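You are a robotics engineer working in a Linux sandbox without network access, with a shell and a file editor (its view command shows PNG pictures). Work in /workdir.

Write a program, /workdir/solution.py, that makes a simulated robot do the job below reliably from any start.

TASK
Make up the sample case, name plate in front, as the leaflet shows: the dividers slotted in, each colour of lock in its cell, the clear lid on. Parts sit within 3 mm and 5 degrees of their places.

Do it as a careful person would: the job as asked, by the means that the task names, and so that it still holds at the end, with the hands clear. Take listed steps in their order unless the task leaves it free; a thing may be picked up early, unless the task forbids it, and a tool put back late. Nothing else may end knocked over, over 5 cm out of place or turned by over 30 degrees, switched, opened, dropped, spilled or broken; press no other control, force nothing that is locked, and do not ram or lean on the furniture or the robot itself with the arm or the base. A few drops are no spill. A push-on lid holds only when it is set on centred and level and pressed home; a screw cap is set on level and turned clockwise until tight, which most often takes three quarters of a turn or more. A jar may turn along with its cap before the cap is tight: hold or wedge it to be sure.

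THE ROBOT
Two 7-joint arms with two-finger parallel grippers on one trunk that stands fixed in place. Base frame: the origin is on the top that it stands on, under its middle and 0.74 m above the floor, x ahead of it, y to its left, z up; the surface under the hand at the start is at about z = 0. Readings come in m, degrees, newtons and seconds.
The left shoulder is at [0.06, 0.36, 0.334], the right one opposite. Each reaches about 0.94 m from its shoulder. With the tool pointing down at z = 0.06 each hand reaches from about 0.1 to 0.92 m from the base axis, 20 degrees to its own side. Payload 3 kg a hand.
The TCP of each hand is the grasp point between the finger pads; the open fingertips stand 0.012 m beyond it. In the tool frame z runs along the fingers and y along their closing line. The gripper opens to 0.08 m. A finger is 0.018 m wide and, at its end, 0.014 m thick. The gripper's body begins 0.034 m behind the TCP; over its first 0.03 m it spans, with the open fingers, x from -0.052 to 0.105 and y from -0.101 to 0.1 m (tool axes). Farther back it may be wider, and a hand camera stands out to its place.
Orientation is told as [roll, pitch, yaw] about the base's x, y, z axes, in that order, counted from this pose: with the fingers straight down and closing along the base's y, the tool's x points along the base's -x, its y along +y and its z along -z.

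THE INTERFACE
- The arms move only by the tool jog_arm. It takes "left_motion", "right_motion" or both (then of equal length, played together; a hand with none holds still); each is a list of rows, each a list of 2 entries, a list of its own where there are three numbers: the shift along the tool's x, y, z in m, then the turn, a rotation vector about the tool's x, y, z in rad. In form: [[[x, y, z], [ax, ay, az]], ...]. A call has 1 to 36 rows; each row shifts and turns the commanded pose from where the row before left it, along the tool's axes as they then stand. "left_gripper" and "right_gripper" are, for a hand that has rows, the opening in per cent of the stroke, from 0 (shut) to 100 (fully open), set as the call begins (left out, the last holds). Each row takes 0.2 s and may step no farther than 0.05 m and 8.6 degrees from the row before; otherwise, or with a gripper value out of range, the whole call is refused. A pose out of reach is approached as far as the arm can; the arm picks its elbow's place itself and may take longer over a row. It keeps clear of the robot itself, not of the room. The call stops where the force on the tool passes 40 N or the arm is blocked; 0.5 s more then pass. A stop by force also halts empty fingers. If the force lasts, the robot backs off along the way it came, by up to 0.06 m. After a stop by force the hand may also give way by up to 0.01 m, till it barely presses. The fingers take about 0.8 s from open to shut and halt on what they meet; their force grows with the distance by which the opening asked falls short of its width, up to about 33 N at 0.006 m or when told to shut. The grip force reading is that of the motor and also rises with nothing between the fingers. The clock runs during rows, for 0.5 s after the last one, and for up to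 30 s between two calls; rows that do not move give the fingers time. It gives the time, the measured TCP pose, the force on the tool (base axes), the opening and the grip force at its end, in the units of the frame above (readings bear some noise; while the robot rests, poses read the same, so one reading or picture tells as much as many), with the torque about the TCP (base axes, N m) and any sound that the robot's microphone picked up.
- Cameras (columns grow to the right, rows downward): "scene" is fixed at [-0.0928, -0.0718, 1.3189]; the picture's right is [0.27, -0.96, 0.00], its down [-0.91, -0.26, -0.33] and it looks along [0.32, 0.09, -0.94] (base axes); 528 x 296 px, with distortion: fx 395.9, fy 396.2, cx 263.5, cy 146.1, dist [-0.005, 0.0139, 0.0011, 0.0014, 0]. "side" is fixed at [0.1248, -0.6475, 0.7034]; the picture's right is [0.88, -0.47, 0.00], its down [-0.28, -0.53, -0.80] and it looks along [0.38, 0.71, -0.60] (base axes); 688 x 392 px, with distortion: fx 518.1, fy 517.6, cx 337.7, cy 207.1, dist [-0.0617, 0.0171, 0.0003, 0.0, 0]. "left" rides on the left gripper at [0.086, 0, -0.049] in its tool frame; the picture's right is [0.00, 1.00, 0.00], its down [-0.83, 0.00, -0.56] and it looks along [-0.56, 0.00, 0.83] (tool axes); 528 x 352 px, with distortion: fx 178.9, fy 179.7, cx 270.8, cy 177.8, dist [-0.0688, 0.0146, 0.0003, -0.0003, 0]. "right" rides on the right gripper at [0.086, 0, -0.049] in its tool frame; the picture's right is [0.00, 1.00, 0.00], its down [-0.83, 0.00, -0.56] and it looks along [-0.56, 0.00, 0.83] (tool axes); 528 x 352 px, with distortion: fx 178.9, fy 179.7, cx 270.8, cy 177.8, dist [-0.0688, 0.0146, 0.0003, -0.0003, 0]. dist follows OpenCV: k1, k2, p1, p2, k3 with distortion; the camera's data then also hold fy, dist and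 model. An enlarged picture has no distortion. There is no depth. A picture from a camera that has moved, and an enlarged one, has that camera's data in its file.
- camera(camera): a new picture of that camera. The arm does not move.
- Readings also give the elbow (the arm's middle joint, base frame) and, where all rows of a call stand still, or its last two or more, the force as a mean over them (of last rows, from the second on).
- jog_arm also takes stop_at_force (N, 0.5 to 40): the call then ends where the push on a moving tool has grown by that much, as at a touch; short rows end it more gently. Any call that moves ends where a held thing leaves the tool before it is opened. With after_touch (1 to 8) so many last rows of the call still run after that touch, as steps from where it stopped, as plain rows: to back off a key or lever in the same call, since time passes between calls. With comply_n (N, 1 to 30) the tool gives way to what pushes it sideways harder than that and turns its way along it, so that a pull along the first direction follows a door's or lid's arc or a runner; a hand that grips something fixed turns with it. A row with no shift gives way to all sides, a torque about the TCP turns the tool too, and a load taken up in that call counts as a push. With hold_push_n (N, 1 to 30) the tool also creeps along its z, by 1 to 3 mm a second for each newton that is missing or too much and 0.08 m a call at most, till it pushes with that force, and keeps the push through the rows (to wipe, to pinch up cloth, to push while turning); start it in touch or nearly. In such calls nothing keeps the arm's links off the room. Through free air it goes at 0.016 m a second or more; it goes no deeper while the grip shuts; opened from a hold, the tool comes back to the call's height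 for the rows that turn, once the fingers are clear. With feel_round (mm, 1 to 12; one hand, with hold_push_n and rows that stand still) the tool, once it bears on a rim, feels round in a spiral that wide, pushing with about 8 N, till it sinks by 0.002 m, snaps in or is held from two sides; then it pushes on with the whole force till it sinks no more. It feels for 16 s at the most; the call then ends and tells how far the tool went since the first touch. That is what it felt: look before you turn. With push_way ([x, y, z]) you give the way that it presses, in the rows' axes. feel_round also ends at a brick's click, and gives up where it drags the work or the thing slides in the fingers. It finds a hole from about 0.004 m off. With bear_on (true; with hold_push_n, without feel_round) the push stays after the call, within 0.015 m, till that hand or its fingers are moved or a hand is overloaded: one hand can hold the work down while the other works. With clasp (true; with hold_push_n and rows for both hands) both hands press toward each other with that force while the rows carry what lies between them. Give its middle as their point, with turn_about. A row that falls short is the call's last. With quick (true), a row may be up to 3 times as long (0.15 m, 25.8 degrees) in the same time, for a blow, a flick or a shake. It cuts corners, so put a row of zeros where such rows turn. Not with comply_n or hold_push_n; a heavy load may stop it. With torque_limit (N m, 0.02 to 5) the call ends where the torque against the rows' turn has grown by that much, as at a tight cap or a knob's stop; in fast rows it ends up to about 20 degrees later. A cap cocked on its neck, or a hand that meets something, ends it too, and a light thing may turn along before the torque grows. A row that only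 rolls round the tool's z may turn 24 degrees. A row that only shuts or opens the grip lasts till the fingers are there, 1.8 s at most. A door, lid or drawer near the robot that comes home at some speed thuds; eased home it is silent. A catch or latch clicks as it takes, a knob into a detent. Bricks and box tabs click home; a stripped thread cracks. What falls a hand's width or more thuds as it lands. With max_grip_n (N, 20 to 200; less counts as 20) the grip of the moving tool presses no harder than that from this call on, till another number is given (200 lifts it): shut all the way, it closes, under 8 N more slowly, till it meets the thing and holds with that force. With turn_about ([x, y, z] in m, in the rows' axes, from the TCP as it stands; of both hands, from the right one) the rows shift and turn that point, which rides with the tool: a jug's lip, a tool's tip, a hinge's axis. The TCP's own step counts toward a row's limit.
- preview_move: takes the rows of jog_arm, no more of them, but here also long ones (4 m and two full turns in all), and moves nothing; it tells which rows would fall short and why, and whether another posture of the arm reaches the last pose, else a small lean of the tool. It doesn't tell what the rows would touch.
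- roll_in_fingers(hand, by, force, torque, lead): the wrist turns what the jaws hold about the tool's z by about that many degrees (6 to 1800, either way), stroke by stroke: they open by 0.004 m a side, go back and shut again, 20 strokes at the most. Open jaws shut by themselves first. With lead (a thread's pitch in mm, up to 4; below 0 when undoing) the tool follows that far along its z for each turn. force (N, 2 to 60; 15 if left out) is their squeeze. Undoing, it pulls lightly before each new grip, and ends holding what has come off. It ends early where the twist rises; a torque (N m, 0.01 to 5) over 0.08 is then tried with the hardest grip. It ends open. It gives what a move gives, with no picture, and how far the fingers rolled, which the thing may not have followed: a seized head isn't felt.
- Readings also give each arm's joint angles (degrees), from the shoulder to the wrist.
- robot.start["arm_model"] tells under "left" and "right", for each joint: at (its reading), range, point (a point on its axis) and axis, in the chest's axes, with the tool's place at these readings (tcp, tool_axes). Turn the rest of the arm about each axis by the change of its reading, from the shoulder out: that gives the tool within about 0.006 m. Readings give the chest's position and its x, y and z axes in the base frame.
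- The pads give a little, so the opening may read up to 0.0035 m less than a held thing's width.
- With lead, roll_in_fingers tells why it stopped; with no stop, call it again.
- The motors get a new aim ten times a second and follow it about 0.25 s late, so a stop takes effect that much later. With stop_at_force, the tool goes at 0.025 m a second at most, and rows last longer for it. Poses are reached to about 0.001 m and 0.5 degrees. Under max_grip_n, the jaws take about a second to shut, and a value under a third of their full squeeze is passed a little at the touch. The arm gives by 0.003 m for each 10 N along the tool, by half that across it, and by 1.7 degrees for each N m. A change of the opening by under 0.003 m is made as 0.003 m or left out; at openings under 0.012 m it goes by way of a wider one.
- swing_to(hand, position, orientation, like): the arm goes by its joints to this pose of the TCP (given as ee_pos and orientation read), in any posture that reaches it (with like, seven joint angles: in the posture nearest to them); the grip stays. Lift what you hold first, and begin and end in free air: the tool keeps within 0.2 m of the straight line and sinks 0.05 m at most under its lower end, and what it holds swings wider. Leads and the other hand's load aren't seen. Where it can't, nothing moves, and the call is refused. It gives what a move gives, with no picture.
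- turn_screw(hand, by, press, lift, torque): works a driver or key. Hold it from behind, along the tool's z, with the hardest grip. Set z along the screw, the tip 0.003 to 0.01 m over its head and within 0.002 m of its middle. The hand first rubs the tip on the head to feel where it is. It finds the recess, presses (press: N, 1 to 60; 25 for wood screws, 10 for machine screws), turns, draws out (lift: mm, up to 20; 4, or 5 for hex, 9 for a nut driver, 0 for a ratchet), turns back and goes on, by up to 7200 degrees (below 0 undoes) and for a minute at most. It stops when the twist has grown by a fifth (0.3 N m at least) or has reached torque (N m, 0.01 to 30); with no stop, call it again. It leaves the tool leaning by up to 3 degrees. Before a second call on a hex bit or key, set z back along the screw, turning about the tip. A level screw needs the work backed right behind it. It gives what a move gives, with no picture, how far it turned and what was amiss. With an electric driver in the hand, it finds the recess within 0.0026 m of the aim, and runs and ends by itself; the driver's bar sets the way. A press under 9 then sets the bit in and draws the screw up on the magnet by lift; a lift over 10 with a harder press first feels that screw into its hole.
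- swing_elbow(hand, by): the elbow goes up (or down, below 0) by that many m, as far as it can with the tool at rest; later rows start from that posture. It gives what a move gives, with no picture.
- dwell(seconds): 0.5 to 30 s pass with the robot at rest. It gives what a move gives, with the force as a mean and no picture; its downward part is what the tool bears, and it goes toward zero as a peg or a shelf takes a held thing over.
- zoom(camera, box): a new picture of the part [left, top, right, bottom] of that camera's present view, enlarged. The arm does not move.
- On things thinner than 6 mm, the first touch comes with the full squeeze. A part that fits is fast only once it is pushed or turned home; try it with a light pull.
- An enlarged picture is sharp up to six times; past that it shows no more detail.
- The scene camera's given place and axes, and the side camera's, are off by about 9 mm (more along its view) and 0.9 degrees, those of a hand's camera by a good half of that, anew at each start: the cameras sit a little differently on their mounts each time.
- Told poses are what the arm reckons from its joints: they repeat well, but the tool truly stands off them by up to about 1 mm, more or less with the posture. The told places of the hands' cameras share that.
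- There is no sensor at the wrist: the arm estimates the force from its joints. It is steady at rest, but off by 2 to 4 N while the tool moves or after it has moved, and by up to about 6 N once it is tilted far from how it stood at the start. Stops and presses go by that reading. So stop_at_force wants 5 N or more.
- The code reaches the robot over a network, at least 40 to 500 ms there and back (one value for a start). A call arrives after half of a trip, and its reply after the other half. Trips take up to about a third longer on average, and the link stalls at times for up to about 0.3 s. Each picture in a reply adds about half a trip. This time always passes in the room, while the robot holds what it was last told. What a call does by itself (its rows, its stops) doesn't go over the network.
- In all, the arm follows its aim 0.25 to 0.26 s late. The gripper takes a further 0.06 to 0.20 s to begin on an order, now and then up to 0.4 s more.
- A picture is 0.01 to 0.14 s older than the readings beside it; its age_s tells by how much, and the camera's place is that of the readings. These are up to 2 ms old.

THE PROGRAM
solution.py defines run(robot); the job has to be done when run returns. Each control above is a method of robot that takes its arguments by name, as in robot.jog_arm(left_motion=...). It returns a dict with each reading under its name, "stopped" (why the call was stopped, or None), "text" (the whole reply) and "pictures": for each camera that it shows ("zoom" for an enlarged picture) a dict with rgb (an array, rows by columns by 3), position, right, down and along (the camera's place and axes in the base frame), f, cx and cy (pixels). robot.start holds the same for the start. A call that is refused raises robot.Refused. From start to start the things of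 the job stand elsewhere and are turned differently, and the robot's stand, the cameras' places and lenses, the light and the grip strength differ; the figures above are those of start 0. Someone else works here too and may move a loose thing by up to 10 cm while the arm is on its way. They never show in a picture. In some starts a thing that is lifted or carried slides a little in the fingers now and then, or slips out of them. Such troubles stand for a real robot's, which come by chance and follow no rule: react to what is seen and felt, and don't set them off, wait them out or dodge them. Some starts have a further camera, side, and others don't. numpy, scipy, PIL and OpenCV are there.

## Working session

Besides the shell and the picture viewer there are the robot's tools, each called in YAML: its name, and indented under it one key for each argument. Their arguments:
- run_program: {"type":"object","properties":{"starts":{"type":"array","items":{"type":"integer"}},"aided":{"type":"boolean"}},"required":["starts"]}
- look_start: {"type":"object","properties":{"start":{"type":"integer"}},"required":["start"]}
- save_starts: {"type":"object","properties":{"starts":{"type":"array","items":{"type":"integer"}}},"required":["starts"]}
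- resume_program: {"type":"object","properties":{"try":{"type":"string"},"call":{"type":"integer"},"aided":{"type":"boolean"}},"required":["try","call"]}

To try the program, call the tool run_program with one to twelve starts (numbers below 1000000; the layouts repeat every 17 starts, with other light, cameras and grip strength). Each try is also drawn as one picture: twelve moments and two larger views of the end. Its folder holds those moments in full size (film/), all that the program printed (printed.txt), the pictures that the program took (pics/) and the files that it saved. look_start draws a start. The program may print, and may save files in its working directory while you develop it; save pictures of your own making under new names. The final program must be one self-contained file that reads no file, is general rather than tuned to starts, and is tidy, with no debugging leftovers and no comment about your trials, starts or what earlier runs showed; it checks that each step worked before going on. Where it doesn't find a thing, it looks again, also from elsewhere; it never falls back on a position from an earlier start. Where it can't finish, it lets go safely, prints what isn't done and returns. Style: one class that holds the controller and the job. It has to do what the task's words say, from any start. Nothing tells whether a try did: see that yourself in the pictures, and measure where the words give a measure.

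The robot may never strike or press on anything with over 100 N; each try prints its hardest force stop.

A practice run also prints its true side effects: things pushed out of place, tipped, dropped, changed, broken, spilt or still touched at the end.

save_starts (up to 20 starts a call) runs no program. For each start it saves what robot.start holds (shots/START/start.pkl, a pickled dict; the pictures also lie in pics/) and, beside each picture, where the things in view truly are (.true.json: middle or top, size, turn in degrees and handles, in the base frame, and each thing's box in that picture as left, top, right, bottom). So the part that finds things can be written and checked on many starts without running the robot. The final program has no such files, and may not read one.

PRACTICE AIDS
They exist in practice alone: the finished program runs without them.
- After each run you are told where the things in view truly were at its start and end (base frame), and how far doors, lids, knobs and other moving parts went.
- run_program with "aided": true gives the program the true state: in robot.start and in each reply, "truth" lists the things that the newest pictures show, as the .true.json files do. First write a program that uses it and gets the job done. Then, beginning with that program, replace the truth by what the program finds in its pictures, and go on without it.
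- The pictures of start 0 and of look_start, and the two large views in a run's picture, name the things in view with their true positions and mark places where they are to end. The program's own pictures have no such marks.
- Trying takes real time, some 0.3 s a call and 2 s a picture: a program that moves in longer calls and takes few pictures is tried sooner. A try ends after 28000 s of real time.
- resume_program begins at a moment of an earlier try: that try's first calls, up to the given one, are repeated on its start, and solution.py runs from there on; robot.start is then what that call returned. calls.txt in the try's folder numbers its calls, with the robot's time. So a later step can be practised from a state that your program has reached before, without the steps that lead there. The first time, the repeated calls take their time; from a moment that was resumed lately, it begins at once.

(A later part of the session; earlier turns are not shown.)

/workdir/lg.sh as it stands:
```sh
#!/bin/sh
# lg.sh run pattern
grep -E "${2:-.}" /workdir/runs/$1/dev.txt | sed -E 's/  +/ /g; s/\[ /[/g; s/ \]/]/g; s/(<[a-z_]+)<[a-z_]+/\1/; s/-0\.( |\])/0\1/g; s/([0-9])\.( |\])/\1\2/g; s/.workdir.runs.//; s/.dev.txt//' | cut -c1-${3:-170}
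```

run_program:
  starts: [44,61,68,69,70,71,72,73,74,75,76,77]
  aided: true

```text
start 44: the program ran to its end; ended at 1501 s after 720 calls; force stops 0; side effects: none; picture: runs/028_start44/film.png
truly, at the start (base frame, m): sample case middle [0.236, -0.065, 0.019], turned -103.0 degrees; long divider middle [0.375, 0.194, 0.017], turned -107.0 degrees; short divider middle [0.283, 0.223, 0.017], turned -107.0 degrees; short divider middle [0.314, 0.213, 0.017], turned -107.0 degrees; short divider middle [0.345, 0.204, 0.017], turned -107.0 degrees; red sample lock middle [0.442, -0.021, 0.009], turned -81.0 degrees; orange sample lock middle [0.386, -0.07, 0.009], turned -92.0 degrees; yellow sample lock middle [0.488, -0.177, 0.009], turned -85.0 degrees; green sample lock middle [0.301, 0.102, 0.009], turned -103.0 degrees; blue sample lock middle [0.381, -0.191, 0.009], turned -101.0 degrees; purple sample lock middle [0.451, -0.119, 0.009], turned -96.0 degrees; white sample lock middle [0.371, 0.012, 0.009], turned -82.0 degrees; black sample lock middle [0.446, 0.089, 0.009], turned -85.0 degrees; clear case lid middle [0.122, 0.178, 0.012], turned -114.0 degrees; sample leaflet middle [0.591, 0.069, 0.133], turned -89.0 degrees; lock leaflet middle [0.589, -0.42, 0.133], turned -90.0 degrees
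truly, at the end (base frame, m): sample case middle [0.236, -0.065, 0.019], turned -103.0 degrees; long divider middle [0.237, -0.065, 0.018], turned -103.0 degrees; short divider middle [0.247, -0.021, 0.018], turned 167.0 degrees; short divider middle [0.237, -0.065, 0.018], turned 167.0 degrees; short divider middle [0.227, -0.109, 0.018], turned -13.0 degrees; red sample lock middle [0.281, -0.007, 0.015], turned -103.0 degrees; orange sample lock middle [0.271, -0.051, 0.015], turned -102.0 degrees; yellow sample lock middle [0.261, -0.094, 0.015], turned -103.0 degrees; green sample lock middle [0.252, -0.138, 0.015], turned -102.0 degrees; blue sample lock middle [0.221, 0.007, 0.015], turned -103.0 degrees; purple sample lock middle [0.212, -0.036, 0.015], turned -103.0 degrees; white sample lock middle [0.202, -0.081, 0.015], turned -102.0 degrees; black sample lock middle [0.37, 0.018, 0.014], turned -7.0 degrees; clear case lid middle [0.122, 0.178, 0.012], turned -114.0 degrees; large plunger middle [0.44, -0.511, 0.023], turned -90.0 degrees; large spring middle [0.38, -0.467, 0.021], turned -90.0 degrees
lay in the black lock: it slipped out of the fingers
lay in the black lock: the fingers did not get hold of it
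lay in the black lock: the fingers did not get hold of it
lay in the black lock: the lock is not where it was
lay in the black lock: the lock is not where it was
lay in the black lock: the lock is not where it was
lay in the black lock: the fingers did not get hold of it
lay in the black lock: the fingers did not get hold of it
Not done: lay in the black lock, check the locks, put the lid on
13 worst mm 270.4 deg 91 tilt 90

start 61: the program ran to its end; ended at 1118 s after 502 calls; force stops 0; side effects: none; picture: runs/028_start61/film.png
truly, at the start (base frame, m): sample case middle [0.236, -0.065, 0.019], turned -103.0 degrees; long divider middle [0.375, 0.194, 0.017], turned -107.0 degrees; short divider middle [0.283, 0.223, 0.017], turned -107.0 degrees; short divider middle [0.314, 0.213, 0.017], turned -107.0 degrees; short divider middle [0.345, 0.204, 0.017], turned -107.0 degrees; red sample lock middle [0.442, -0.021, 0.009], turned -81.0 degrees; orange sample lock middle [0.386, -0.07, 0.009], turned -92.0 degrees; yellow sample lock middle [0.488, -0.177, 0.009], turned -85.0 degrees; green sample lock middle [0.301, 0.102, 0.009], turned -103.0 degrees; blue sample lock middle [0.381, -0.191, 0.009], turned -101.0 degrees; purple sample lock middle [0.451, -0.119, 0.009], turned -96.0 degrees; white sample lock middle [0.371, 0.012, 0.009], turned -82.0 degrees; black sample lock middle [0.446, 0.089, 0.009], turned -85.0 degrees; clear case lid middle [0.122, 0.178, 0.012], turned -114.0 degrees; lock leaflet middle [0.589, -0.42, 0.133], turned -90.0 degrees; sample leaflet middle [0.591, 0.069, 0.133], turned -89.0 degrees
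truly, at the end (base frame, m): sample case middle [0.236, -0.065, 0.019], turned -103.0 degrees; long divider middle [0.237, -0.066, 0.018], turned -103.0 degrees; short divider middle [0.247, -0.022, 0.018], turned 167.0 degrees; short divider middle [0.237, -0.066, 0.018], turned 168.0 degrees; short divider middle [0.227, -0.11, 0.018], turned -13.0 degrees; red sample lock middle [0.281, -0.007, 0.015], turned -103.0 degrees; orange sample lock middle [0.271, -0.051, 0.015], turned -103.0 degrees; yellow sample lock middle [0.262, -0.095, 0.015], turned -102.0 degrees; green sample lock middle [0.252, -0.138, 0.015], turned -103.0 degrees; blue sample lock middle [0.222, 0.007, 0.015], turned -102.0 degrees; purple sample lock middle [0.211, -0.036, 0.015], turned -102.0 degrees; white sample lock middle [0.202, -0.081, 0.015], turned -102.0 degrees; black sample lock middle [0.191, -0.125, 0.015], turned -103.0 degrees; clear case lid middle [0.236, -0.065, 0.042], turned -103.0 degrees; large plunger middle [0.44, -0.511, 0.023], turned -90.0 degrees; large spring middle [0.38, -0.467, 0.021], turned -90.0 degrees
put the lid on: the right hand does not get there
put the lid on: the lid's knob was out of reach
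The case is made up.
13 worst mm 1.5 deg 1 tilt 0

start 68: the program ran to its end; ended at 926 s after 470 calls; force stops 0; side effects: none; picture: runs/028_start68/film.png
truly, at the start (base frame, m): sample case middle [0.29, -0.077, 0.019], turned -104.0 degrees; long divider middle [0.488, 0.178, 0.017], turned -76.0 degrees; short divider middle [0.395, 0.155, 0.017], turned -76.0 degrees; short divider middle [0.426, 0.163, 0.017], turned -76.0 degrees; short divider middle [0.457, 0.17, 0.017], turned -76.0 degrees; red sample lock middle [0.5, -0.02, 0.009], turned -81.0 degrees; orange sample lock middle [0.426, -0.084, 0.009], turned -99.0 degrees; yellow sample lock middle [0.495, -0.176, 0.009], turned 24.0 degrees; green sample lock middle [0.427, 0.046, 0.009], turned 40.0 degrees; blue sample lock middle [0.426, -0.189, 0.009], turned -102.0 degrees; purple sample lock middle [0.5, -0.105, 0.009], turned -86.0 degrees; white sample lock middle [0.425, -0.017, 0.009], turned -81.0 degrees; black sample lock middle [0.495, 0.055, 0.009], turned -94.0 degrees; clear case lid middle [0.274, 0.222, 0.012], turned -75.0 degrees; lock leaflet middle [0.639, -0.42, 0.133], turned -90.0 degrees; sample leaflet middle [0.639, 0.06, 0.133], turned -90.0 degrees
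truly, at the end (base frame, m): sample case middle [0.291, -0.077, 0.019], turned -104.0 degrees; long divider middle [0.291, -0.077, 0.018], turned -104.0 degrees; short divider middle [0.302, -0.033, 0.018], turned 166.0 degrees; short divider middle [0.291, -0.077, 0.018], turned 166.0 degrees; short divider middle [0.28, -0.121, 0.018], turned 166.0 degrees; red sample lock middle [0.337, -0.019, 0.015], turned -104.0 degrees; orange sample lock middle [0.326, -0.063, 0.015], turned -105.0 degrees; yellow sample lock middle [0.316, -0.106, 0.015], turned -104.0 degrees; green sample lock middle [0.304, -0.149, 0.015], turned -103.0 degrees; blue sample lock middle [0.277, -0.004, 0.015], turned -104.0 degrees; purple sample lock middle [0.267, -0.048, 0.015], turned -104.0 degrees; white sample lock middle [0.257, -0.091, 0.015], turned -104.0 degrees; black sample lock middle [0.246, -0.135, 0.015], turned -104.0 degrees; clear case lid middle [0.291, -0.078, 0.042], turned -104.0 degrees; large spring middle [0.43, -0.467, 0.021], turned -90.0 degrees; large plunger middle [0.49, -0.511, 0.023], turned -90.0 degrees
The case is made up.
13 worst mm 1.3 deg 1 tilt 0

start 69: the program ran to its end; ended at 1075 s after 520 calls; force stops 0; side effects: none; picture: runs/028_start69/film.png
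truly, at the start (base frame, m): sample case middle [0.264, -0.045, 0.019], turned -76.0 degrees; long divider middle [0.494, 0.172, 0.017], turned -100.0 degrees; short divider middle [0.399, 0.188, 0.017], turned -100.0 degrees; short divider middle [0.43, 0.183, 0.017], turned -100.0 degrees; short divider middle [0.462, 0.177, 0.017], turned -100.0 degrees; red sample lock middle [0.497, -0.031, 0.009], turned -85.0 degrees; orange sample lock middle [0.425, -0.079, 0.009], turned -95.0 degrees; yellow sample lock middle [0.467, -0.198, 0.009], turned -68.0 degrees; green sample lock middle [0.422, 0.081, 0.009], turned -88.0 degrees; blue sample lock middle [0.353, -0.206, 0.009], turned -69.0 degrees; purple sample lock middle [0.5, -0.127, 0.009], turned -127.0 degrees; white sample lock middle [0.399, -0.016, 0.009], turned -84.0 degrees; black sample lock middle [0.504, 0.037, 0.009], turned -117.0 degrees; clear case lid middle [0.233, 0.192, 0.012], turned -104.0 degrees; sample leaflet middle [0.649, 0.046, 0.133], turned -90.0 degrees; divider holder middle [0.446, 0.18, 0.007], turned -100.0 degrees
truly, at the end (base frame, m): sample case middle [0.264, -0.044, 0.019], turned -75.0 degrees; long divider middle [0.265, -0.044, 0.018], turned -75.0 degrees; short divider middle [0.253, -0.001, 0.018], turned -165.0 degrees; short divider middle [0.265, -0.044, 0.018], turned -165.0 degrees; short divider middle [0.276, -0.087, 0.018], turned -165.0 degrees; red sample lock middle [0.277, 0.029, 0.015], turned -75.0 degrees; orange sample lock middle [0.288, -0.015, 0.015], turned -75.0 degrees; yellow sample lock middle [0.3, -0.058, 0.015], turned -75.0 degrees; green sample lock middle [0.311, -0.102, 0.015], turned -76.0 degrees; blue sample lock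 middle [0.218, 0.013, 0.015], turned -76.0 degrees; purple sample lock middle [0.229, -0.03, 0.015], turned -75.0 degrees; white sample lock middle [0.24, -0.073, 0.015], turned -75.0 degrees; black sample lock middle [0.251, -0.118, 0.015], turned -76.0 degrees; clear case lid middle [0.265, -0.045, 0.042], turned -75.0 degrees; large spring middle [0.43, -0.467, 0.021], turned -90.0 degrees; large plunger middle [0.49, -0.511, 0.023], turned -90.0 degrees
The case is made up.
13 worst mm 1.8 deg 1 tilt 0

start 70: the program ran to its end; ended at 864 s after 404 calls; force stops 0; side effects: none; picture: runs/028_start70/film.png
truly, at the start (base frame, m): sample case middle [0.273, -0.037, 0.019], turned -85.0 degrees; long divider middle [0.474, 0.185, 0.017], turned -107.0 degrees; short divider middle [0.382, 0.213, 0.017], turned -107.0 degrees; short divider middle [0.413, 0.204, 0.017], turned -107.0 degrees; short divider middle [0.443, 0.195, 0.017], turned -107.0 degrees; red sample lock middle [0.496, -0.006, 0.009], turned 97.0 degrees; orange sample lock middle [0.344, -0.192, 0.009], turned -128.0 degrees; yellow sample lock middle [0.494, -0.136, 0.009], turned -95.0 degrees; green sample lock middle [0.402, 0.042, 0.009], turned -84.0 degrees; blue sample lock middle [0.43, -0.079, 0.009], turned -61.0 degrees; purple sample lock middle [0.418, -0.17, 0.009], turned -58.0 degrees; white sample lock middle [0.409, -0.017, 0.009], turned -92.0 degrees; black sample lock middle [0.489, 0.064, 0.009], turned -93.0 degrees; clear case lid middle [0.223, 0.205, 0.012], turned -94.0 degrees; sample leaflet middle [0.648, 0.113, 0.133], turned -90.0 degrees; lock leaflet middle [0.639, -0.42, 0.133], turned -90.0 degrees
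truly, at the end (base frame, m): sample case middle [0.274, -0.038, 0.019], turned -85.0 degrees; long divider middle [0.274, -0.038, 0.018], turned -85.0 degrees; short divider middle [0.27, 0.007, 0.018], turned -175.0 degrees; short divider middle [0.274, -0.037, 0.018], turned -175.0 degrees; short divider middle [0.278, -0.082, 0.018], turned -175.0 degrees; red sample lock middle [0.3, 0.031, 0.015], turned -85.0 degrees; orange sample lock middle [0.303, -0.013, 0.015], turned -86.0 degrees; yellow sample lock middle [0.306, -0.057, 0.015], turned -85.0 degrees; green sample lock middle [0.309, -0.102, 0.015], turned -86.0 degrees; blue sample lock middle [0.238, 0.028, 0.015], turned -85.0 degrees; purple sample lock middle [0.242, -0.017, 0.015], turned -86.0 degrees; white sample lock middle [0.245, -0.062, 0.015], turned -86.0 degrees; black sample lock middle [0.248, -0.107, 0.015], turned -85.0 degrees; clear case lid middle [0.274, -0.037, 0.042], turned -85.0 degrees; large spring middle [0.43, -0.467, 0.021], turned -90.0 degrees; large plunger middle [0.49, -0.511, 0.023], turned -90.0 degrees
The case is made up.
13 worst mm 2.0 deg 1 tilt 0

start 71: the program ran to its end; ended at 1085 s after 508 calls; force stops 0; side effects: none; picture: runs/028_start71/film.png
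truly, at the start (base frame, m): sample case middle [0.27, -0.037, 0.019], turned -84.0 degrees; long divider middle [0.49, 0.22, 0.017], turned -91.0 degrees; short divider middle [0.394, 0.222, 0.017], turned -91.0 degrees; short divider middle [0.426, 0.221, 0.017], turned -91.0 degrees; short divider middle [0.458, 0.22, 0.017], turned -91.0 degrees; red sample lock middle [0.493, -0.023, 0.009], turned -93.0 degrees; orange sample lock middle [0.405, -0.075, 0.009], turned -97.0 degrees; yellow sample lock middle [0.489, -0.19, 0.009], turned 21.0 degrees; green sample lock middle [0.407, 0.05, 0.009], turned -63.0 degrees; blue sample lock middle [0.385, -0.183, 0.009], turned -51.0 degrees; purple sample lock middle [0.493, -0.116, 0.009], turned -75.0 degrees; white sample lock middle [0.412, -0.014, 0.009], turned -77.0 degrees; black sample lock middle [0.485, 0.061, 0.009], turned -69.0 degrees; clear case lid middle [0.287, 0.189, 0.012], turned -86.0 degrees; lock leaflet middle [0.639, -0.42, 0.133], turned -90.0 degrees; sample leaflet middle [0.641, 0.076, 0.133], turned -90.0 degrees
truly, at the end (base frame, m): sample case middle [0.269, -0.037, 0.019], turned -84.0 degrees; long divider middle [0.27, -0.037, 0.018], turned -84.0 degrees; short divider middle [0.266, 0.008, 0.018], turned -174.0 degrees; short divider middle [0.27, -0.037, 0.018], turned -174.0 degrees; short divider middle [0.275, -0.081, 0.018], turned -174.0 degrees; red sample lock middle [0.294, 0.033, 0.015], turned -84.0 degrees; orange sample lock middle [0.299, -0.011, 0.015], turned -84.0 degrees; yellow sample lock middle [0.302, -0.056, 0.015], turned -84.0 degrees; green sample lock middle [0.308, -0.101, 0.015], turned -84.0 degrees; blue sample lock middle [0.233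, 0.027, 0.015], turned -84.0 degrees; purple sample lock middle [0.238, -0.017, 0.015], turned -84.0 degrees; white sample lock middle [0.241, -0.063, 0.015], turned -85.0 degrees; black sample lock middle [0.246, -0.107, 0.015], turned -84.0 degrees; clear case lid middle [0.27, -0.036, 0.042], turned -84.0 degrees; large spring middle [0.43, -0.467, 0.021], turned -90.0 degrees; large plunger middle [0.49, -0.511, 0.023], turned -90.0 degrees
lay in the white lock: the lock is not where it was
The case is made up.
13 worst mm 1.7 deg 1 tilt 0

start 72: the program ran to its end; ended at 1074 s after 565 calls; force stops 0; side effects: none; picture: runs/028_start72/film.png
truly, at the start (base frame, m): sample case middle [0.222, -0.012, 0.019], turned 103.0 degrees; long divider middle [0.446, 0.246, 0.017], turned -96.0 degrees; short divider middle [0.35, 0.256, 0.017], turned -96.0 degrees; short divider middle [0.382, 0.253, 0.017], turned -96.0 degrees; short divider middle [0.414, 0.249, 0.017], turned -96.0 degrees; red sample lock middle [0.445, 0.024, 0.009], turned -99.0 degrees; orange sample lock middle [0.379, -0.025, 0.009], turned -92.0 degrees; yellow sample lock middle [0.374, -0.163, 0.009], turned -88.0 degrees; green sample lock middle [0.383, 0.138, 0.009], turned -110.0 degrees; blue sample lock middle [0.274, -0.162, 0.009], turned -64.0 degrees; purple sample lock middle [0.384, -0.074, 0.009], turned -97.0 degrees; white sample lock middle [0.355, 0.065, 0.009], turned -104.0 degrees; black sample lock middle [0.45, 0.107, 0.009], turned -84.0 degrees; clear case lid middle [0.24, 0.259, 0.012], turned -93.0 degrees; sample leaflet middle [0.598, 0.095, 0.133], turned -89.0 degrees; lock leaflet middle [0.589, -0.37, 0.133], turned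 -90.0 degrees
truly, at the end (base frame, m): sample case middle [0.218, 0.007, 0.019], turned -91.0 degrees; long divider middle [0.219, 0.007, 0.018], turned -91.0 degrees; short divider middle [0.22, 0.052, 0.018], turned 179.0 degrees; short divider middle [0.219, 0.007, 0.018], turned 179.0 degrees; short divider middle [0.219, -0.037, 0.018], turned 179.0 degrees; red sample lock middle [0.25, 0.074, 0.015], turned -91.0 degrees; orange sample lock middle [0.25, 0.029, 0.015], turned -91.0 degrees; yellow sample lock middle [0.249, -0.015, 0.015], turned -91.0 degrees; green sample lock middle [0.249, -0.06, 0.015], turned -90.0 degrees; blue sample lock middle [0.19, 0.074, 0.015], turned -90.0 degrees; purple sample lock middle [0.189, 0.03, 0.015], turned -91.0 degrees; white sample lock middle [0.187, -0.014, 0.015], turned -91.0 degrees; black sample lock middle [0.186, -0.06, 0.015], turned -92.0 degrees; clear case lid middle [0.218, 0.008, 0.042], turned -91.0 degrees; large plunger middle [0.44, -0.461, 0.023], turned -90.0 degrees; return spring middle [0.41, -0.675, 0.023], turned -90.0 degrees
slot in divider 1: the fingers met something on the way down
lay in the yellow lock: it slipped out of the fingers
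The case is made up.
13 worst mm 1.5 deg 1 tilt 0

start 73: the program ran to its end; ended at 989 s after 508 calls; force stops 0; side effects: none; picture: runs/028_start73/film.png
truly, at the start (base frame, m): sample case middle [0.265, -0.131, 0.019], turned -77.0 degrees; long divider middle [0.493, 0.192, 0.017], turned -82.0 degrees; short divider middle [0.398, 0.179, 0.017], turned -82.0 degrees; short divider middle [0.43, 0.183, 0.017], turned -82.0 degrees; short divider middle [0.462, 0.187, 0.017], turned -82.0 degrees; red sample lock middle [0.472, 0.07, 0.009], turned -90.0 degrees; orange sample lock middle [0.424, -0.116, 0.009], turned -94.0 degrees; yellow sample lock middle [0.503, -0.191, 0.009], turned -87.0 degrees; green sample lock middle [0.408, 0.056, 0.009], turned -87.0 degrees; blue sample lock middle [0.423, -0.199, 0.009], turned -59.0 degrees; purple sample lock middle [0.502, -0.084, 0.009], turned -91.0 degrees; white sample lock middle [0.431, -0.019, 0.009], turned -77.0 degrees; black sample lock middle [0.503, -0.005, 0.009], turned -96.0 degrees; clear case lid middle [0.258, 0.135, 0.012], turned -118.0 degrees; sample leaflet middle [0.639, 0.01, 0.133], turned -90.0 degrees; large spring middle [0.43, -0.333, 0.021], turned -90.0 degrees
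truly, at the end (base frame, m): sample case middle [0.265, -0.131, 0.019], turned -77.0 degrees; long divider middle [0.266, -0.131, 0.018], turned -77.0 degrees; short divider middle [0.256, -0.087, 0.018], turned 13.0 degrees; short divider middle [0.266, -0.131, 0.018], turned 13.0 degrees; short divider middle [0.276, -0.175, 0.018], turned 13.0 degrees; red sample lock middle [0.281, -0.059, 0.015], turned -77.0 degrees; orange sample lock middle [0.291, -0.103, 0.015], turned -77.0 degrees; yellow sample lock middle [0.301, -0.146, 0.015], turned -77.0 degrees; green sample lock middle [0.311, -0.19, 0.015], turned -77.0 degrees; blue sample lock middle [0.221, -0.072, 0.015], turned -77.0 degrees; purple sample lock middle [0.231, -0.116, 0.015], turned -77.0 degrees; white sample lock middle [0.24, -0.16, 0.015], turned -77.0 degrees; black sample lock middle [0.252, -0.203, 0.015], turned -77.0 degrees; clear case lid middle [0.265, -0.131, 0.042], turned -77.0 degrees; large spring middle [0.43, -0.517, 0.021], turned -90.0 degrees; large spring middle [0.43, -0.471, 0.021], turned -90.0 degrees
put the lid on: the lid does not go down onto the case
The case is made up.
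13 worst mm 1.4 deg 0 tilt 0

start 74: the program ran to its end; ended at 846 s after 407 calls; force stops 0; side effects: none; picture: runs/028_start74/film.png
truly, at the start (base frame, m): sample case middle [0.267, -0.062, 0.019], turned -114.0 degrees; long divider middle [0.476, 0.209, 0.017], turned -104.0 degrees; short divider middle [0.383, 0.232, 0.017], turned -104.0 degrees; short divider middle [0.414, 0.225, 0.017], turned -104.0 degrees; short divider middle [0.445, 0.217, 0.017], turned -104.0 degrees; red sample lock middle [0.496, -0.012, 0.009], turned -90.0 degrees; orange sample lock middle [0.428, -0.075, 0.009], turned -92.0 degrees; yellow sample lock middle [0.497, -0.199, 0.009], turned -121.0 degrees; green sample lock middle [0.386, 0.093, 0.009], turned -95.0 degrees; blue sample lock middle [0.415, -0.136, 0.009], turned -64.0 degrees; purple sample lock middle [0.503, -0.071, 0.009], turned -103.0 degrees; white sample lock middle [0.416, -0.009, 0.009], turned -85.0 degrees; black sample lock middle [0.485, 0.042, 0.009], turned -94.0 degrees; clear case lid middle [0.224, 0.2, 0.012], turned -123.0 degrees; sample leaflet middle [0.642, 0.061, 0.133], turned -90.0 degrees; divider holder middle [0.43, 0.221, 0.007], turned -104.0 degrees
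truly, at the end (base frame, m): sample case middle [0.267, -0.062, 0.019], turned -114.0 degrees; long divider middle [0.267, -0.062, 0.018], turned -114.0 degrees; short divider middle [0.286, -0.021, 0.018], turned 156.0 degrees; short divider middle [0.267, -0.062, 0.018], turned 156.0 degrees; short divider middle [0.249, -0.103, 0.018], turned 156.0 degrees; red sample lock middle [0.323, -0.013, 0.015], turned -114.0 degrees; orange sample lock middle [0.305, -0.054, 0.015], turned -114.0 degrees; yellow sample lock middle [0.286, -0.095, 0.015], turned -113.0 degrees; green sample lock middle [0.268, -0.136, 0.015], turned -115.0 degrees; blue sample lock middle [0.266, 0.011, 0.015], turned -115.0 degrees; purple sample lock middle [0.249, -0.03, 0.015], turned -113.0 degrees; white sample lock middle [0.23, -0.069, 0.015], turned -113.0 degrees; black sample lock middle [0.212, -0.111, 0.015], turned -114.0 degrees; clear case lid middle [0.267, -0.062, 0.042], turned -114.0 degrees; large spring middle [0.43, -0.467, 0.021], turned -90.0 degrees; large plunger middle [0.49, -0.511, 0.023], turned -90.0 degrees
The case is made up.
13 worst mm 1.2 deg 1 tilt 0

start 75: the program ran to its end; ended at 976 s after 471 calls; force stops 0; side effects: none; picture: runs/028_start75/film.png
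truly, at the start (base frame, m): sample case middle [0.284, -0.032, 0.019], turned -81.0 degrees; long divider middle [0.485, 0.288, 0.017], turned -91.0 degrees; short divider middle [0.389, 0.29, 0.017], turned -91.0 degrees; short divider middle [0.421, 0.289, 0.017], turned -91.0 degrees; short divider middle [0.453, 0.289, 0.017], turned -91.0 degrees; red sample lock middle [0.505, 0.037, 0.009], turned -89.0 degrees; orange sample lock middle [0.424, -0.037, 0.009], turned -121.0 degrees; yellow sample lock middle [0.503, -0.121, 0.009], turned -95.0 degrees; green sample lock middle [0.429, 0.154, 0.009], turned 15.0 degrees; blue sample lock middle [0.414, -0.135, 0.009], turned 88.0 degrees; purple sample lock middle [0.501, -0.019, 0.009], turned -80.0 degrees; white sample lock middle [0.413, 0.035, 0.009], turned -94.0 degrees; black sample lock middle [0.496, 0.12, 0.009], turned -93.0 degrees; clear case lid middle [0.253, 0.209, 0.012], turned -53.0 degrees; sample leaflet middle [0.645, 0.126, 0.133], turned -91.0 degrees; lock leaflet middle [0.639, -0.37, 0.133], turned -90.0 degrees
truly, at the end (base frame, m): sample case middle [0.284, -0.032, 0.019], turned -81.0 degrees; long divider middle [0.285, -0.032, 0.018], turned -81.0 degrees; short divider middle [0.278, 0.012, 0.018], turned -171.0 degrees; short divider middle [0.285, -0.032, 0.018], turned -171.0 degrees; short divider middle [0.291, -0.076, 0.018], turned -171.0 degrees; red sample lock middle [0.305, 0.039, 0.015], turned -81.0 degrees; orange sample lock middle [0.312, -0.005, 0.015], turned -81.0 degrees; yellow sample lock middle [0.318, -0.048, 0.015], turned -81.0 degrees; green sample lock middle [0.325, -0.094, 0.015], turned -82.0 degrees; blue sample lock middle [0.245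, 0.03, 0.015], turned -81.0 degrees; purple sample lock middle [0.252, -0.014, 0.015], turned -81.0 degrees; white sample lock middle [0.257, -0.059, 0.015], turned -81.0 degrees; black sample lock middle [0.264, -0.103, 0.015], turned -82.0 degrees; clear case lid middle [0.286, -0.032, 0.042], turned -81.0 degrees; large plunger middle [0.49, -0.461, 0.023], turned -90.0 degrees; orange cloth middle [0.269, 0.595, 0.018], its own corners [[0.174, 0.629, 0.001], [0.233, 0.503, 0.002], [0.39, 0.522, 0.001], [0.318, 0.684, 0.001]], 35% lying open
The case is made up.
13 worst mm 1.6 deg 1 tilt 0

start 76: the program ran to its end; ended at 978 s after 476 calls; force stops 0; side effects: none; picture: runs/028_start76/film.png
truly, at the start (base frame, m): sample case middle [0.28, 0.01, 0.019], turned -111.0 degrees; long divider middle [0.498, 0.272, 0.017], turned -82.0 degrees; short divider middle [0.403, 0.258, 0.017], turned -82.0 degrees; short divider middle [0.435, 0.262, 0.017], turned -82.0 degrees; short divider middle [0.467, 0.267, 0.017], turned -82.0 degrees; red sample lock middle [0.503, 0.083, 0.009], turned -84.0 degrees; orange sample lock middle [0.423, 0.028, 0.009], turned -80.0 degrees; yellow sample lock middle [0.487, -0.1, 0.009], turned -71.0 degrees; green sample lock middle [0.424, 0.155, 0.009], turned -99.0 degrees; blue sample lock middle [0.456, -0.044, 0.009], turned -93.0 degrees; purple sample lock middle [0.495, 0.025, 0.009], turned -96.0 degrees; white sample lock middle [0.429, 0.083, 0.009], turned -82.0 degrees; black sample lock middle [0.503, 0.145, 0.009], turned -96.0 degrees; clear case lid middle [0.302, 0.314, 0.012], turned -91.0 degrees; lock leaflet middle [0.639, -0.32, 0.133], turned -90.0 degrees; divider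 holder middle [0.451, 0.265, 0.007], turned -82.0 degrees
truly, at the end (base frame, m): sample case middle [0.28, 0.01, 0.019], turned -111.0 degrees; long divider middle [0.28, 0.01, 0.018], turned -111.0 degrees; short divider middle [0.296, 0.052, 0.018], turned 159.0 degrees; short divider middle [0.28, 0.01, 0.018], turned 160.0 degrees; short divider middle [0.264, -0.032, 0.018], turned 159.0 degrees; red sample lock middle [0.332, 0.062, 0.015], turned -110.0 degrees; orange sample lock middle [0.317, 0.021, 0.015], turned -111.0 degrees; yellow sample lock middle [0.301, -0.022, 0.015], turned -112.0 degrees; green sample lock middle [0.286, -0.064, 0.015], turned -111.0 degrees; blue sample lock middle [0.275, 0.084, 0.015], turned -111.0 degrees; purple sample lock middle [0.259, 0.042, 0.015], turned -111.0 degrees; white sample lock middle [0.243, 0.0, 0.015], turned -111.0 degrees; black sample lock middle [0.229, -0.042, 0.015], turned -111.0 degrees; clear case lid middle [0.281, 0.009, 0.042], turned -111.0 degrees; return spring middle [0.46, -0.625, 0.023], turned -90.0 degrees; return spring middle [0.46, -0.69, 0.023], turned -90.0 degrees
The case is made up.
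13 worst mm 1.3 deg 1 tilt 0

start 77: the program ran to its end; ended at 1003 s after 486 calls; force stops 0; side effects: none; picture: runs/028_start77/film.png
truly, at the start (base frame, m): sample case middle [0.226, 0.009, 0.019], turned -85.0 degrees; long divider middle [0.459, 0.283, 0.017], turned -95.0 degrees; short divider middle [0.364, 0.292, 0.017], turned -95.0 degrees; short divider middle [0.396, 0.289, 0.017], turned -95.0 degrees; short divider middle [0.428, 0.286, 0.017], turned -95.0 degrees; red sample lock middle [0.444, 0.038, 0.009], turned -82.0 degrees; orange sample lock middle [0.308, -0.132, 0.009], turned -77.0 degrees; yellow sample lock middle [0.385, -0.032, 0.009], turned -74.0 degrees; green sample lock middle [0.38, 0.116, 0.009], turned -82.0 degrees; blue sample lock middle [0.418, -0.111, 0.009], turned -71.0 degrees; purple sample lock middle [0.453, -0.029, 0.009], turned -93.0 degrees; white sample lock middle [0.352, 0.046, 0.009], turned -97.0 degrees; black sample lock middle [0.39, 0.188, 0.009], turned -99.0 degrees; clear case lid middle [0.22, 0.251, 0.012], turned -108.0 degrees; lock leaflet middle [0.589, -0.37, 0.133], turned -90.0 degrees; large plunger middle [0.44, -0.323, 0.023], turned -90.0 degrees
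truly, at the end (base frame, m): sample case middle [0.22, 0.007, 0.019], turned -88.0 degrees; long divider middle [0.221, 0.007, 0.018], turned -88.0 degrees; short divider middle [0.219, 0.052, 0.018], turned -178.0 degrees; short divider middle [0.221, 0.007, 0.018], turned -178.0 degrees; short divider middle [0.222, -0.038, 0.018], turned -178.0 degrees; red sample lock middle [0.249, 0.075, 0.015], turned -88.0 degrees; orange sample lock middle [0.25, 0.03, 0.015], turned -88.0 degrees; yellow sample lock middle [0.251, -0.013, 0.015], turned -88.0 degrees; green sample lock middle [0.254, -0.059, 0.015], turned -88.0 degrees; blue sample lock middle [0.187, 0.073, 0.015], turned -88.0 degrees; purple sample lock middle [0.188, 0.028, 0.015], turned -88.0 degrees; white sample lock middle [0.19, -0.016, 0.015], turned -88.0 degrees; black sample lock middle [0.193, -0.061, 0.015], turned -89.0 degrees; clear case lid middle [0.22, 0.008, 0.042], turned -88.0 degrees; large plunger middle [0.44, -0.461, 0.023], turned -90.0 degrees; return spring middle [0.41, -0.675, 0.023], turned -90.0 degrees
put the lid on: the right hand does not get there
put the lid on: it slipped out of the fingers
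put the lid on: it slipped out of the fingers
The case is made up.
13 worst mm 1.6 deg 1 tilt 0
```

```bash
cd /workdir; ./lg.sh 028_start44 'TROUBLE|black|STEP.*white|fit fetch_lock' | tail -42; for s in 61 73 77; do echo == $s; ./lg.sh 028_start$s '.' 230 | sed -n '/STEP check the locks/,$p' | grep -v "END" | awk '!/fit put_lid/ || / 0\.[5-9][0-9] err| 1\.00 err/' | cut -c1-220 | head -70; done
```

```text
[183 t1297] find_lock black [229.9 -264.3 107.1] 0.30
[184 t1300] find_lock black [192.8 -497.4 -80.7] 0.40
[185 t1317] find_lock black [233.5 -271.6 -12.6] 0.53
[186 t1322] find_lock black [370.4 24.6 -16.1] 0.64
[187 t1326] find_lock black [368.5 20.3 154.9] 0.37
[188 t1330] find_lock black [368.4 20.1 153.5] 0.51
[189 t1334] find_lock black [368.4 22.1 152.5] 0.65
[190 t1338] find_lock black [368.6 20.6 154.6] 0.39
[191 t1342] find_lock black [368.9 20 152.7] 0.47
[192 t1346] find_lock black [368.2 21.5 152.2] 0.60
[193 t1350] find_lock black [371.8 27.1 -21.6] 0.60
[194 t1354] find_lock black [369.7 24.5 -178.9] 0.62
[195 t1359] find_lock black [370 24.3 -21.7] 0.44
[196 t1362] find_lock black [368.4 20 153.3] 0.53
[197 t1366] find_lock black [368.7 22.5 154] 0.59
[198 t1370] find_lock black [371.1 27.3 -23.3] 0.66
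[199 t1374] find_lock black [370.2 25 -24.3] 0.39
[200 t1378] find_lock black [371.2 28.3 -13.4] 0.50
[201 t1382] find_lock black [368.9 22.3 -16.9] 0.62
[202 t1392] fit fetch_lock<lay_lock le lock [0.8 -1.1 0 0 0 5] 0.43 err [0.4 -4 -5] 5.1 tilt 90
[202 t1404] TROUBLE the fingers did not get hold of it left 
[203 t1412] find_lock black [370.5 25 176.1] 0.37
[204 t1415] find_lock black [370.3 25.3 177.5] 0.54
[205 t1419] find_lock black [368.3 19.3 -8.9] 0.67
[206 t1424] find_lock black [368.6 16.5 159.9] 0.37
[207 t1427] find_lock black [368.3 16.4 158.6] 0.49
[208 t1430] find_lock black [368.4 19.2 -8.3] 0.64
[209 t1435] find_lock black [371.2 25.3 -21.2] 0.35
[210 t1438] find_lock black [368.5 16 158.1] 0.59
[211 t1442] find_lock black [368.6 18.7 -7.9] 0.66
[212 t1446] find_lock black [371.2 25.2 -20.6] 0.33
[213 t1450] find_lock black [369.1 16.3 -6.4] 0.55
[214 t1453] find_lock black [367.9 18.1 156.2] 0.64
[215 t1458] find_lock black [371.4 25.3 -20.6] 0.35
[216 t1461] find_lock black [369.2 16.2 -9.6] 0.55
[217 t1465] find_lock black [368.6 19.1 -8.9] 0.66
[218 t1470] find_lock black [368.5 16.5 160.3] 0.34
[219 t1473] find_lock black [370 25.1 177.4] 0.53
[220 t1477] find_lock black [368.6 18.9 -8.6] 0.68
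[221 t1483] fit fetch_lock<lay_lock le lock [3.7 -0.7 0 0 0 2.1] 0.47 err [3.1 -3.3 -5] 5.4 tilt 90
[221 t1494] TROUBLE the fingers did not get hold of it left 
[221 t1494] STEP lay in the black lock False
== 61
[106 t966] STEP check the locks True
[107 t989] find_lid [122.8 178.3 -23.2] 1.00
[107 t1002] TROUBLE the right hand does not get there right (array([122.8, 178.3, 63 , 0 , 0 , -173.2]), array([-3.5, 2.2, 20.2, 0 , 0.9, -17.3]), [42.6, 30.3, 38.3, 127.0, -36.2, 33.7, -61.3])
[108 t1015] find_lid [122.6 178.3 -23.2] 1.00
[108 t1032] feel slide<draw_lid -0.7 [0.2 0.2 -0.7 0 0.1 0.2] [-0.9, 0.1, 2.6]
[108 t1040] slide [-17 10.6 0 0 0 0]
[108 t1040] TROUBLE the lid's knob was out of reach right 
[109 t1054] find_lid [139.6 167.5 -22.9] 1.00
[110 t1064] fit put_lid<close_lid ase lid [0.1 0.7 0 0 0 0] 0.66 err [0.9 1.1 -0.5] 0.2 tilt 0
[110 t1069] feel grasp<put_lid 0.6 [0.1 0 0.6 0 0 -0.1] [-2.6, 1.1, 1.0]
[110 t1071] grasp right [0.2 0 0.7 0 0 -0.1] 0.0214 [47.8, 37.7, 29.4, 125.4, -41.7, 26.9, -46.8]
[111 t1078] fit refit_case<hover_at_case le case [0.1 0.1 0.7 0 0 0.1] 0.88 err [0.7 0.5 0] 0.7 tilt 0
[112 t1078] fit put_lid<close_lid ase lid [1.3 3.5 2.1 -1.3 -2.7 0.3] 0.70 err [0.8 2.4 -0.8] 0.7 tilt 0
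[112 t1078] fit put_lid<close_lid ase lid [-0.1 -1.2 0.4 0.7 0 -0.3] 0.92 err [0.9 -1.3 1] 0.0 tilt 0
[112 t1078] fit put_lid<close_lid ase lid [-1.9 -0.9 0.3 -0.2 3.9 -0.1] 0.91 err [1.3 0.7 0.9] 0.3 tilt 0
[112 t1091] STOP follow<move stopped in row 7 (right hand): the force on the tool changed by as much as was asked; the commanded pose now l [0.2358, -0.0648, 0.0488] [0.7, 1.9, 0.4] 0.0214
[112 t1095] feel put_lid<close_lid 3.1 [0.2 0.9 3.1 -0.3 -0.3 0.2] [0.0, 2.2, 0.0]
[113 t1108] fit refit_case<inspect le case [-0.2 0 -0.4 0 0 0] 0.84 err [0.8 -0.7 0.3] 0.7 tilt 0
[113 t1108] fit lid_on_case<close_lid ase lid [-0.1 -0.5 0 0 0 0] 0.71 err [0.2 0.5 0.5] 0.7 tilt 0
[113 t1108] STEP put the lid on True
== 73
[107 t814] STEP check the locks True
[108 t824] find_lid [257.9 134.7 -28.4] 1.00
[109 t827] fit put_lid<close_lid ase lid [0 -0.3 0 0 0 0.1] 0.65 err [-0.8 -0.2 -0.5] -0.4 tilt 0
[109 t831] feel grasp<put_lid -0.2 [-0.2 -0.7 -0.3 -0.1 0 0.1] [0.0, 0.5, 2.1]
[109 t833] grasp left [-0.3 0.6 -0.1 -0.2 -0.1 0.1] 0.0215 [18.5, 16.8, 24.0, 159.1, -4.2, 24.9, 18.7]
[110 t841] fit refit_case<hover_at_case le case [-0.1 0 0.6 0 0 -0.1] 0.87 err [-0.7 -0.4 -0.3] 0.1 tilt 0
[111 t841] fit put_lid<close_lid ase lid [-0.1 2.9 -0.4 -2.1 0.9 -0.1] 0.78 err [-2.6 3.2 -0.9] -0.7 tilt 19
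[111 t841] fit put_lid<close_lid ase lid [0 -0.5 0.7 0.2 -1.3 0] 0.64 err [-1.6 -1.3 -0.8] -0.5 tilt 19
[111 t841] fit put_lid<close_lid ase lid [0.9 0.3 0.8 0.1 -5.3 0] 0.63 err [-1.6 -1.3 -0.8] -0.5 tilt 19
[111 t849] STOP follow<move stopped in row 8 (left hand): the force on the tool changed by as much as was asked; the commanded pose now li [0.2662, -0.1365, 0.0574] [0.7, 0.4, 0.3] 0.0215
[111 t853] STOP follow<move stopped in row 4 (left hand): the force on the tool changed by as much as was asked; the commanded pose now li [0.266, -0.1366, 0.0566] [1.1, 0.7, 1.3] 0.0215
[111 t856] feel put_lid<close_lid 6.6 [-1.6 0.1 6.4 -0.3 -0.1 0] [1.0, -0.3, 2.2]
[112 t860] fit refit_case<hover_at_case le case [-0.1 0 0.7 0 0 -0.1] 0.84 err [-0.4 -0.2 -0.2] 0.1 tilt 0
[113 t860] fit put_lid<close_lid ase lid [-0.1 -0.3 3 -3.2 4 0] 0.78 err [-1.7 3.4 -0.1] 0.8 tilt 19
[113 t860] fit put_lid<close_lid ase lid [0.1 0.1 1.3 -0.8 0.3 -0.1] 0.69 err [-0.6 1.2 -1.6] 1.0 tilt 19
[113 t860] fit put_lid<close_lid ase lid [1.6 -2 -1 -0.5 -6.2 0.1] 0.62 err [-0.8 -1 0.3] 1.0 tilt 19
[113 t872] STOP follow<move stopped in row 6 (left hand): the force on the tool changed by as much as was asked; the commanded pose now li [0.2661, -0.1366, 0.0606] [0.7, 0.1, 0.3] 0.0215
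[113 t875] STOP follow<move stopped in row 5 (left hand): the force on the tool changed by as much as was asked; the commanded pose now li [0.2661, -0.1366, 0.0581] [1.3, 2.0, 0.2] 0.0215
[113 t878] STOP follow<move stopped in row 5 (left hand): the force on the tool changed by as much as was asked; the commanded pose now li [0.2662, -0.1366, 0.0562] [1.0, 1.5, 1.0] 0.0215
[113 t881] feel put_lid<close_lid 7.2 [-2.1 0.3 6.9 -0.6 0 -0.3] [0.1, -0.8, 2.9]
[114 t886] fit refit_case<hover_at_case le case [-0.1 0 0.7 0 0 -0.1] 0.86 err [-0.1 -0.4 -0.3] 0.1 tilt 0
[115 t886] fit put_lid<close_lid ase lid [0 -0.9 1.8 -0.4 2.3 -0.2] 0.65 err [-0.4 -0.3 -1] 1.4 tilt 19
[115 t886] fit put_lid<close_lid ase lid [0 1.9 0.4 -2.1 -0.1 -0.2] 0.79 err [-1.4 2.7 -0.3] 1.1 tilt 19
[115 t886] fit put_lid<close_lid ase lid [0.6 -2.3 -0.3 0.5 -2.4 0.2] 0.64 err [-0.2 -1.8 0] 1.2 tilt 19
[115 t886] fit put_lid<close_lid ase lid [1.6 -2.6 -0.8 0.3 -6.3 0.2] 0.63 err [-0.3 -1.5 0.1] 1.2 tilt 19
[115 t899] STOP follow<move stopped in row 5 (left hand): the force on the tool changed by as much as was asked; the commanded pose now li [0.2662, -0.1357, 0.0593] [0.9, 1.1, -0.7] 0.0218
[115 t902] STOP follow<move stopped in row 5 (left hand): the force on the tool changed by as much as was asked; the commanded pose now li [0.2661, -0.1359, 0.0576] [1.2, -0.2, 1.0] 0.0218
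[115 t905] STOP follow<move stopped in row 5 (left hand): the force on the tool changed by as much as was asked; the commanded pose now li [0.2665, -0.1367, 0.0559] [0.9, 1.3, 3.3] 0.0221
[115 t908] STOP follow<move stopped in row 4 (left hand): the force on the tool changed by as much as was asked; the commanded pose now li [0.2663, -0.1358, 0.0552] [1.4, 2.9, 3.7] 0.0221
[115 t911] feel put_lid<close_lid 6.7 [-2.2 0.4 6.4 -0.2 0 0.2] [2.7, 1.9, 3.4]
[115 t923] STOP follow<move stopped in row 5 (left hand): the force on the tool changed by as much as was asked; the commanded pose now li [0.2577, 0.1348, 0.0218] [1.0, 0.6, 1.6] 0.0211
[115 t926] feel let_go<attempt 2.4 [-0.8 -0.8 2.3 0.4 -0.2 0.1] [1.4, 0.6, 1.6]
[115 t930] TROUBLE the lid does not go down onto the case left 
[116 t938] find_lid [257 134.7 -30.5] 1.00
[117 t942] fit put_lid<close_lid ase lid [-0.2 -0.3 0 0 0 0.1] 0.65 err [-0.4 -0.5 -0.5] 0.6 tilt 0
[117 t946] feel grasp<put_lid -0.3 [-0.3 0.1 -0.4 0.3 0 -0.2] [0.9, 0.2, 3.1]
[117 t948] grasp left [-0.3 0 -0.3 0.3 -0.1 -0.2] 0.0215 [14.6, 17.5, 27.3, 158.8, -9.8, 25.5, 21.1]
[118 t955] fit refit_case<hover_at_case le case [-0.1 0 0.7 0 0 -0.1] 0.87 err [-0.3 -0.2 -0.1] 0.1 tilt 0
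[119 t955] fit put_lid<close_lid ase lid [0.1 -0.2 2.5 0 2.3 0.1] 0.68 err [-1 -0.1 -0.6] 0.1 tilt 20
[119 t955] fit put_lid<close_lid ase lid [-0.1 -0.2 0 0.1 -0.2 0.1] 0.99 err [-1.4 -0.3 0.9] 0.1 tilt 20
[119 t955] fit put_lid<close_lid ase lid [0.5 -0.3 0.4 0.1 -2.5 0.1] 0.63 err [-0.9 -0.2 -0.1] 0.1 tilt 20
[119 t967] STOP follow<move stopped in row 7 (left hand): the force on the tool changed by as much as was asked; the commanded pose now li [0.2643, -0.1315, 0.0505] [2.2, 2.3, 5.5] 0.0215
[119 t971] STOP follow<move stopped in row 2 (left hand): the force on the tool changed by as much as was asked; the commanded pose now li [0.2643, -0.1312, 0.0505] [0.8, 2.2, 5.2] 0.0215
[119 t974] feel put_lid<close_lid 3.5 [-1.4 -0.2 3.3 -0.1 0 -0.3] [0.6, 0.7, 3.1]
[120 t980] fit refit_case<inspect le case [-0.3 0.1 -0.6 0 0 0] 0.90 err [0.2 -0.2 0.3] 0.0 tilt 0
[120 t980] fit lid_on_case<close_lid ase lid [-0.1 -0.1 0 0 0 0.1] 0.72 err [0 0.4 0.5] -0.4 tilt 0
[120 t980] STEP put the lid on True
== 77
[108 t845] STEP check the locks True
[109 t857] find_lid [220.5 250.4 -17.9] 1.00
[109 t863] TROUBLE the right hand does not get there right (array([220.5, 250.4, 63 , 0 , 0 , -17.9]), array([5.3, -0.6, 24.1, 0.2, 4.3, 0.2]), [66.4, 34.1, 8.0, 109.2, -0.3, 36.7, 91.0])
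[110 t875] find_lid [220.2 250.1 -17.9] 1.00
[111 t886] fit put_lid<close_lid ase lid [-0.3 -0.4 0 0 0 0] 0.70 err [0.3 -1.3 -0.5] 0.1 tilt 0
[111 t890] feel grasp<put_lid 0.1 [0 0.1 0.1 0.1 0 0.3] [0.6, -1.9, 0.5]
[111 t892] grasp right [0 0.2 0.2 0.1 0 0.3] 0.0216 [44.3, 49.3, 32.0, 104.3, -40.2, 38.4, -62.3]
[111 t892] STOP follow<move stopped in row 5 (right hand): the held thing left the tool; the commanded pose is now the measured one [0.2201, 0.2492, 0.0534] [0.3, -2.4, -0.6] 0.0
[111 t896] TROUBLE it slipped out of the fingers right 
[112 t907] find_lid [220 249.4 -17.9] 1.00
[113 t918] fit put_lid<close_lid ase lid [-0.3 -0.4 0 0 0 0] 0.77 err [1.1 -1.1 -0.5] 0.1 tilt 0
[113 t922] feel grasp<put_lid 0.3 [0.3 0.1 0.3 -0.1 0.1 0] [-0.5, -2.4, 0.9]
[113 t924] grasp right [0.3 0.1 0.3 -0.1 0.1 0.1] 0.0216 [44.2, 49.2, 32.0, 104.6, -40.6, 38.2, -61.8]
[113 t924] STOP follow<move stopped in row 10 (right hand): the held thing left the tool; the commanded pose is now the measured one [0.2199, 0.2488, 0.0953] [-0.7, -4.8, -3.2] 0.0
[113 t928] TROUBLE it slipped out of the fingers right 
[114 t939] find_lid [219.6 244.5 -18] 1.00
[115 t950] fit put_lid<close_lid ase lid [-0.3 -0.1 0 0 0 0] 0.99 err [0.9 -0.7 -0.5] -0.0 tilt 0
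[115 t955] feel grasp<put_lid 0.3 [0.1 0.6 0.3 0.3 -0.1 -0.1] [-1.1, -5.2, -0.5]
[115 t958] grasp right [0.1 0.6 0.5 0.2 -0.1 -0.1] 0.0216 [44.0, 48.5, 31.9, 105.6, -40.0, 37.9, -61.9]
[116 t965] fit refit_case<hover_at_case le case [-0.8 0 0.2 0 0 -0.2] 0.96 err [0.2 -0.1 0.1] 0.2 tilt 0
[117 t965] fit put_lid<close_lid ase lid [1 0 1.8 0 -2.3 0.1] 0.67 err [-0.4 -0.8 -0.6] 0.2 tilt 0
[117 t965] fit put_lid<close_lid ase lid [0 -0.4 0 0.2 0.1 0] 1.00 err [0.3 -1.2 0.9] 0.2 tilt 0
[117 t965] fit put_lid<close_lid ase lid [-1.2 -0.7 1.7 0.3 4 0] 0.85 err [0.3 -1.5 0.9] 0.2 tilt 0
[117 t977] STOP follow<move stopped in row 8 (right hand): the force on the tool changed by as much as was asked; the commanded pose now l [0.2203, 0.0077, 0.0489] [0.4, -4.3, -1.2] 0.0216
[117 t981] feel put_lid<close_lid 2.9 [-0.3 -0.2 2.9 -0.1 0.2 0] [0.6, -3.8, -1.4]
[118 t994] fit refit_case<inspect le case [-0.2 0 -0.3 0 0 0] 0.95 err [0.8 0 0.1] 0.2 tilt 0
[118 t994] fit lid_on_case<close_lid ase lid [0 -0.1 0 0 0 0.1] 0.86 err [0.1 -0.3 0.5] 0.3 tilt 0
[118 t994] STEP put the lid on True
```

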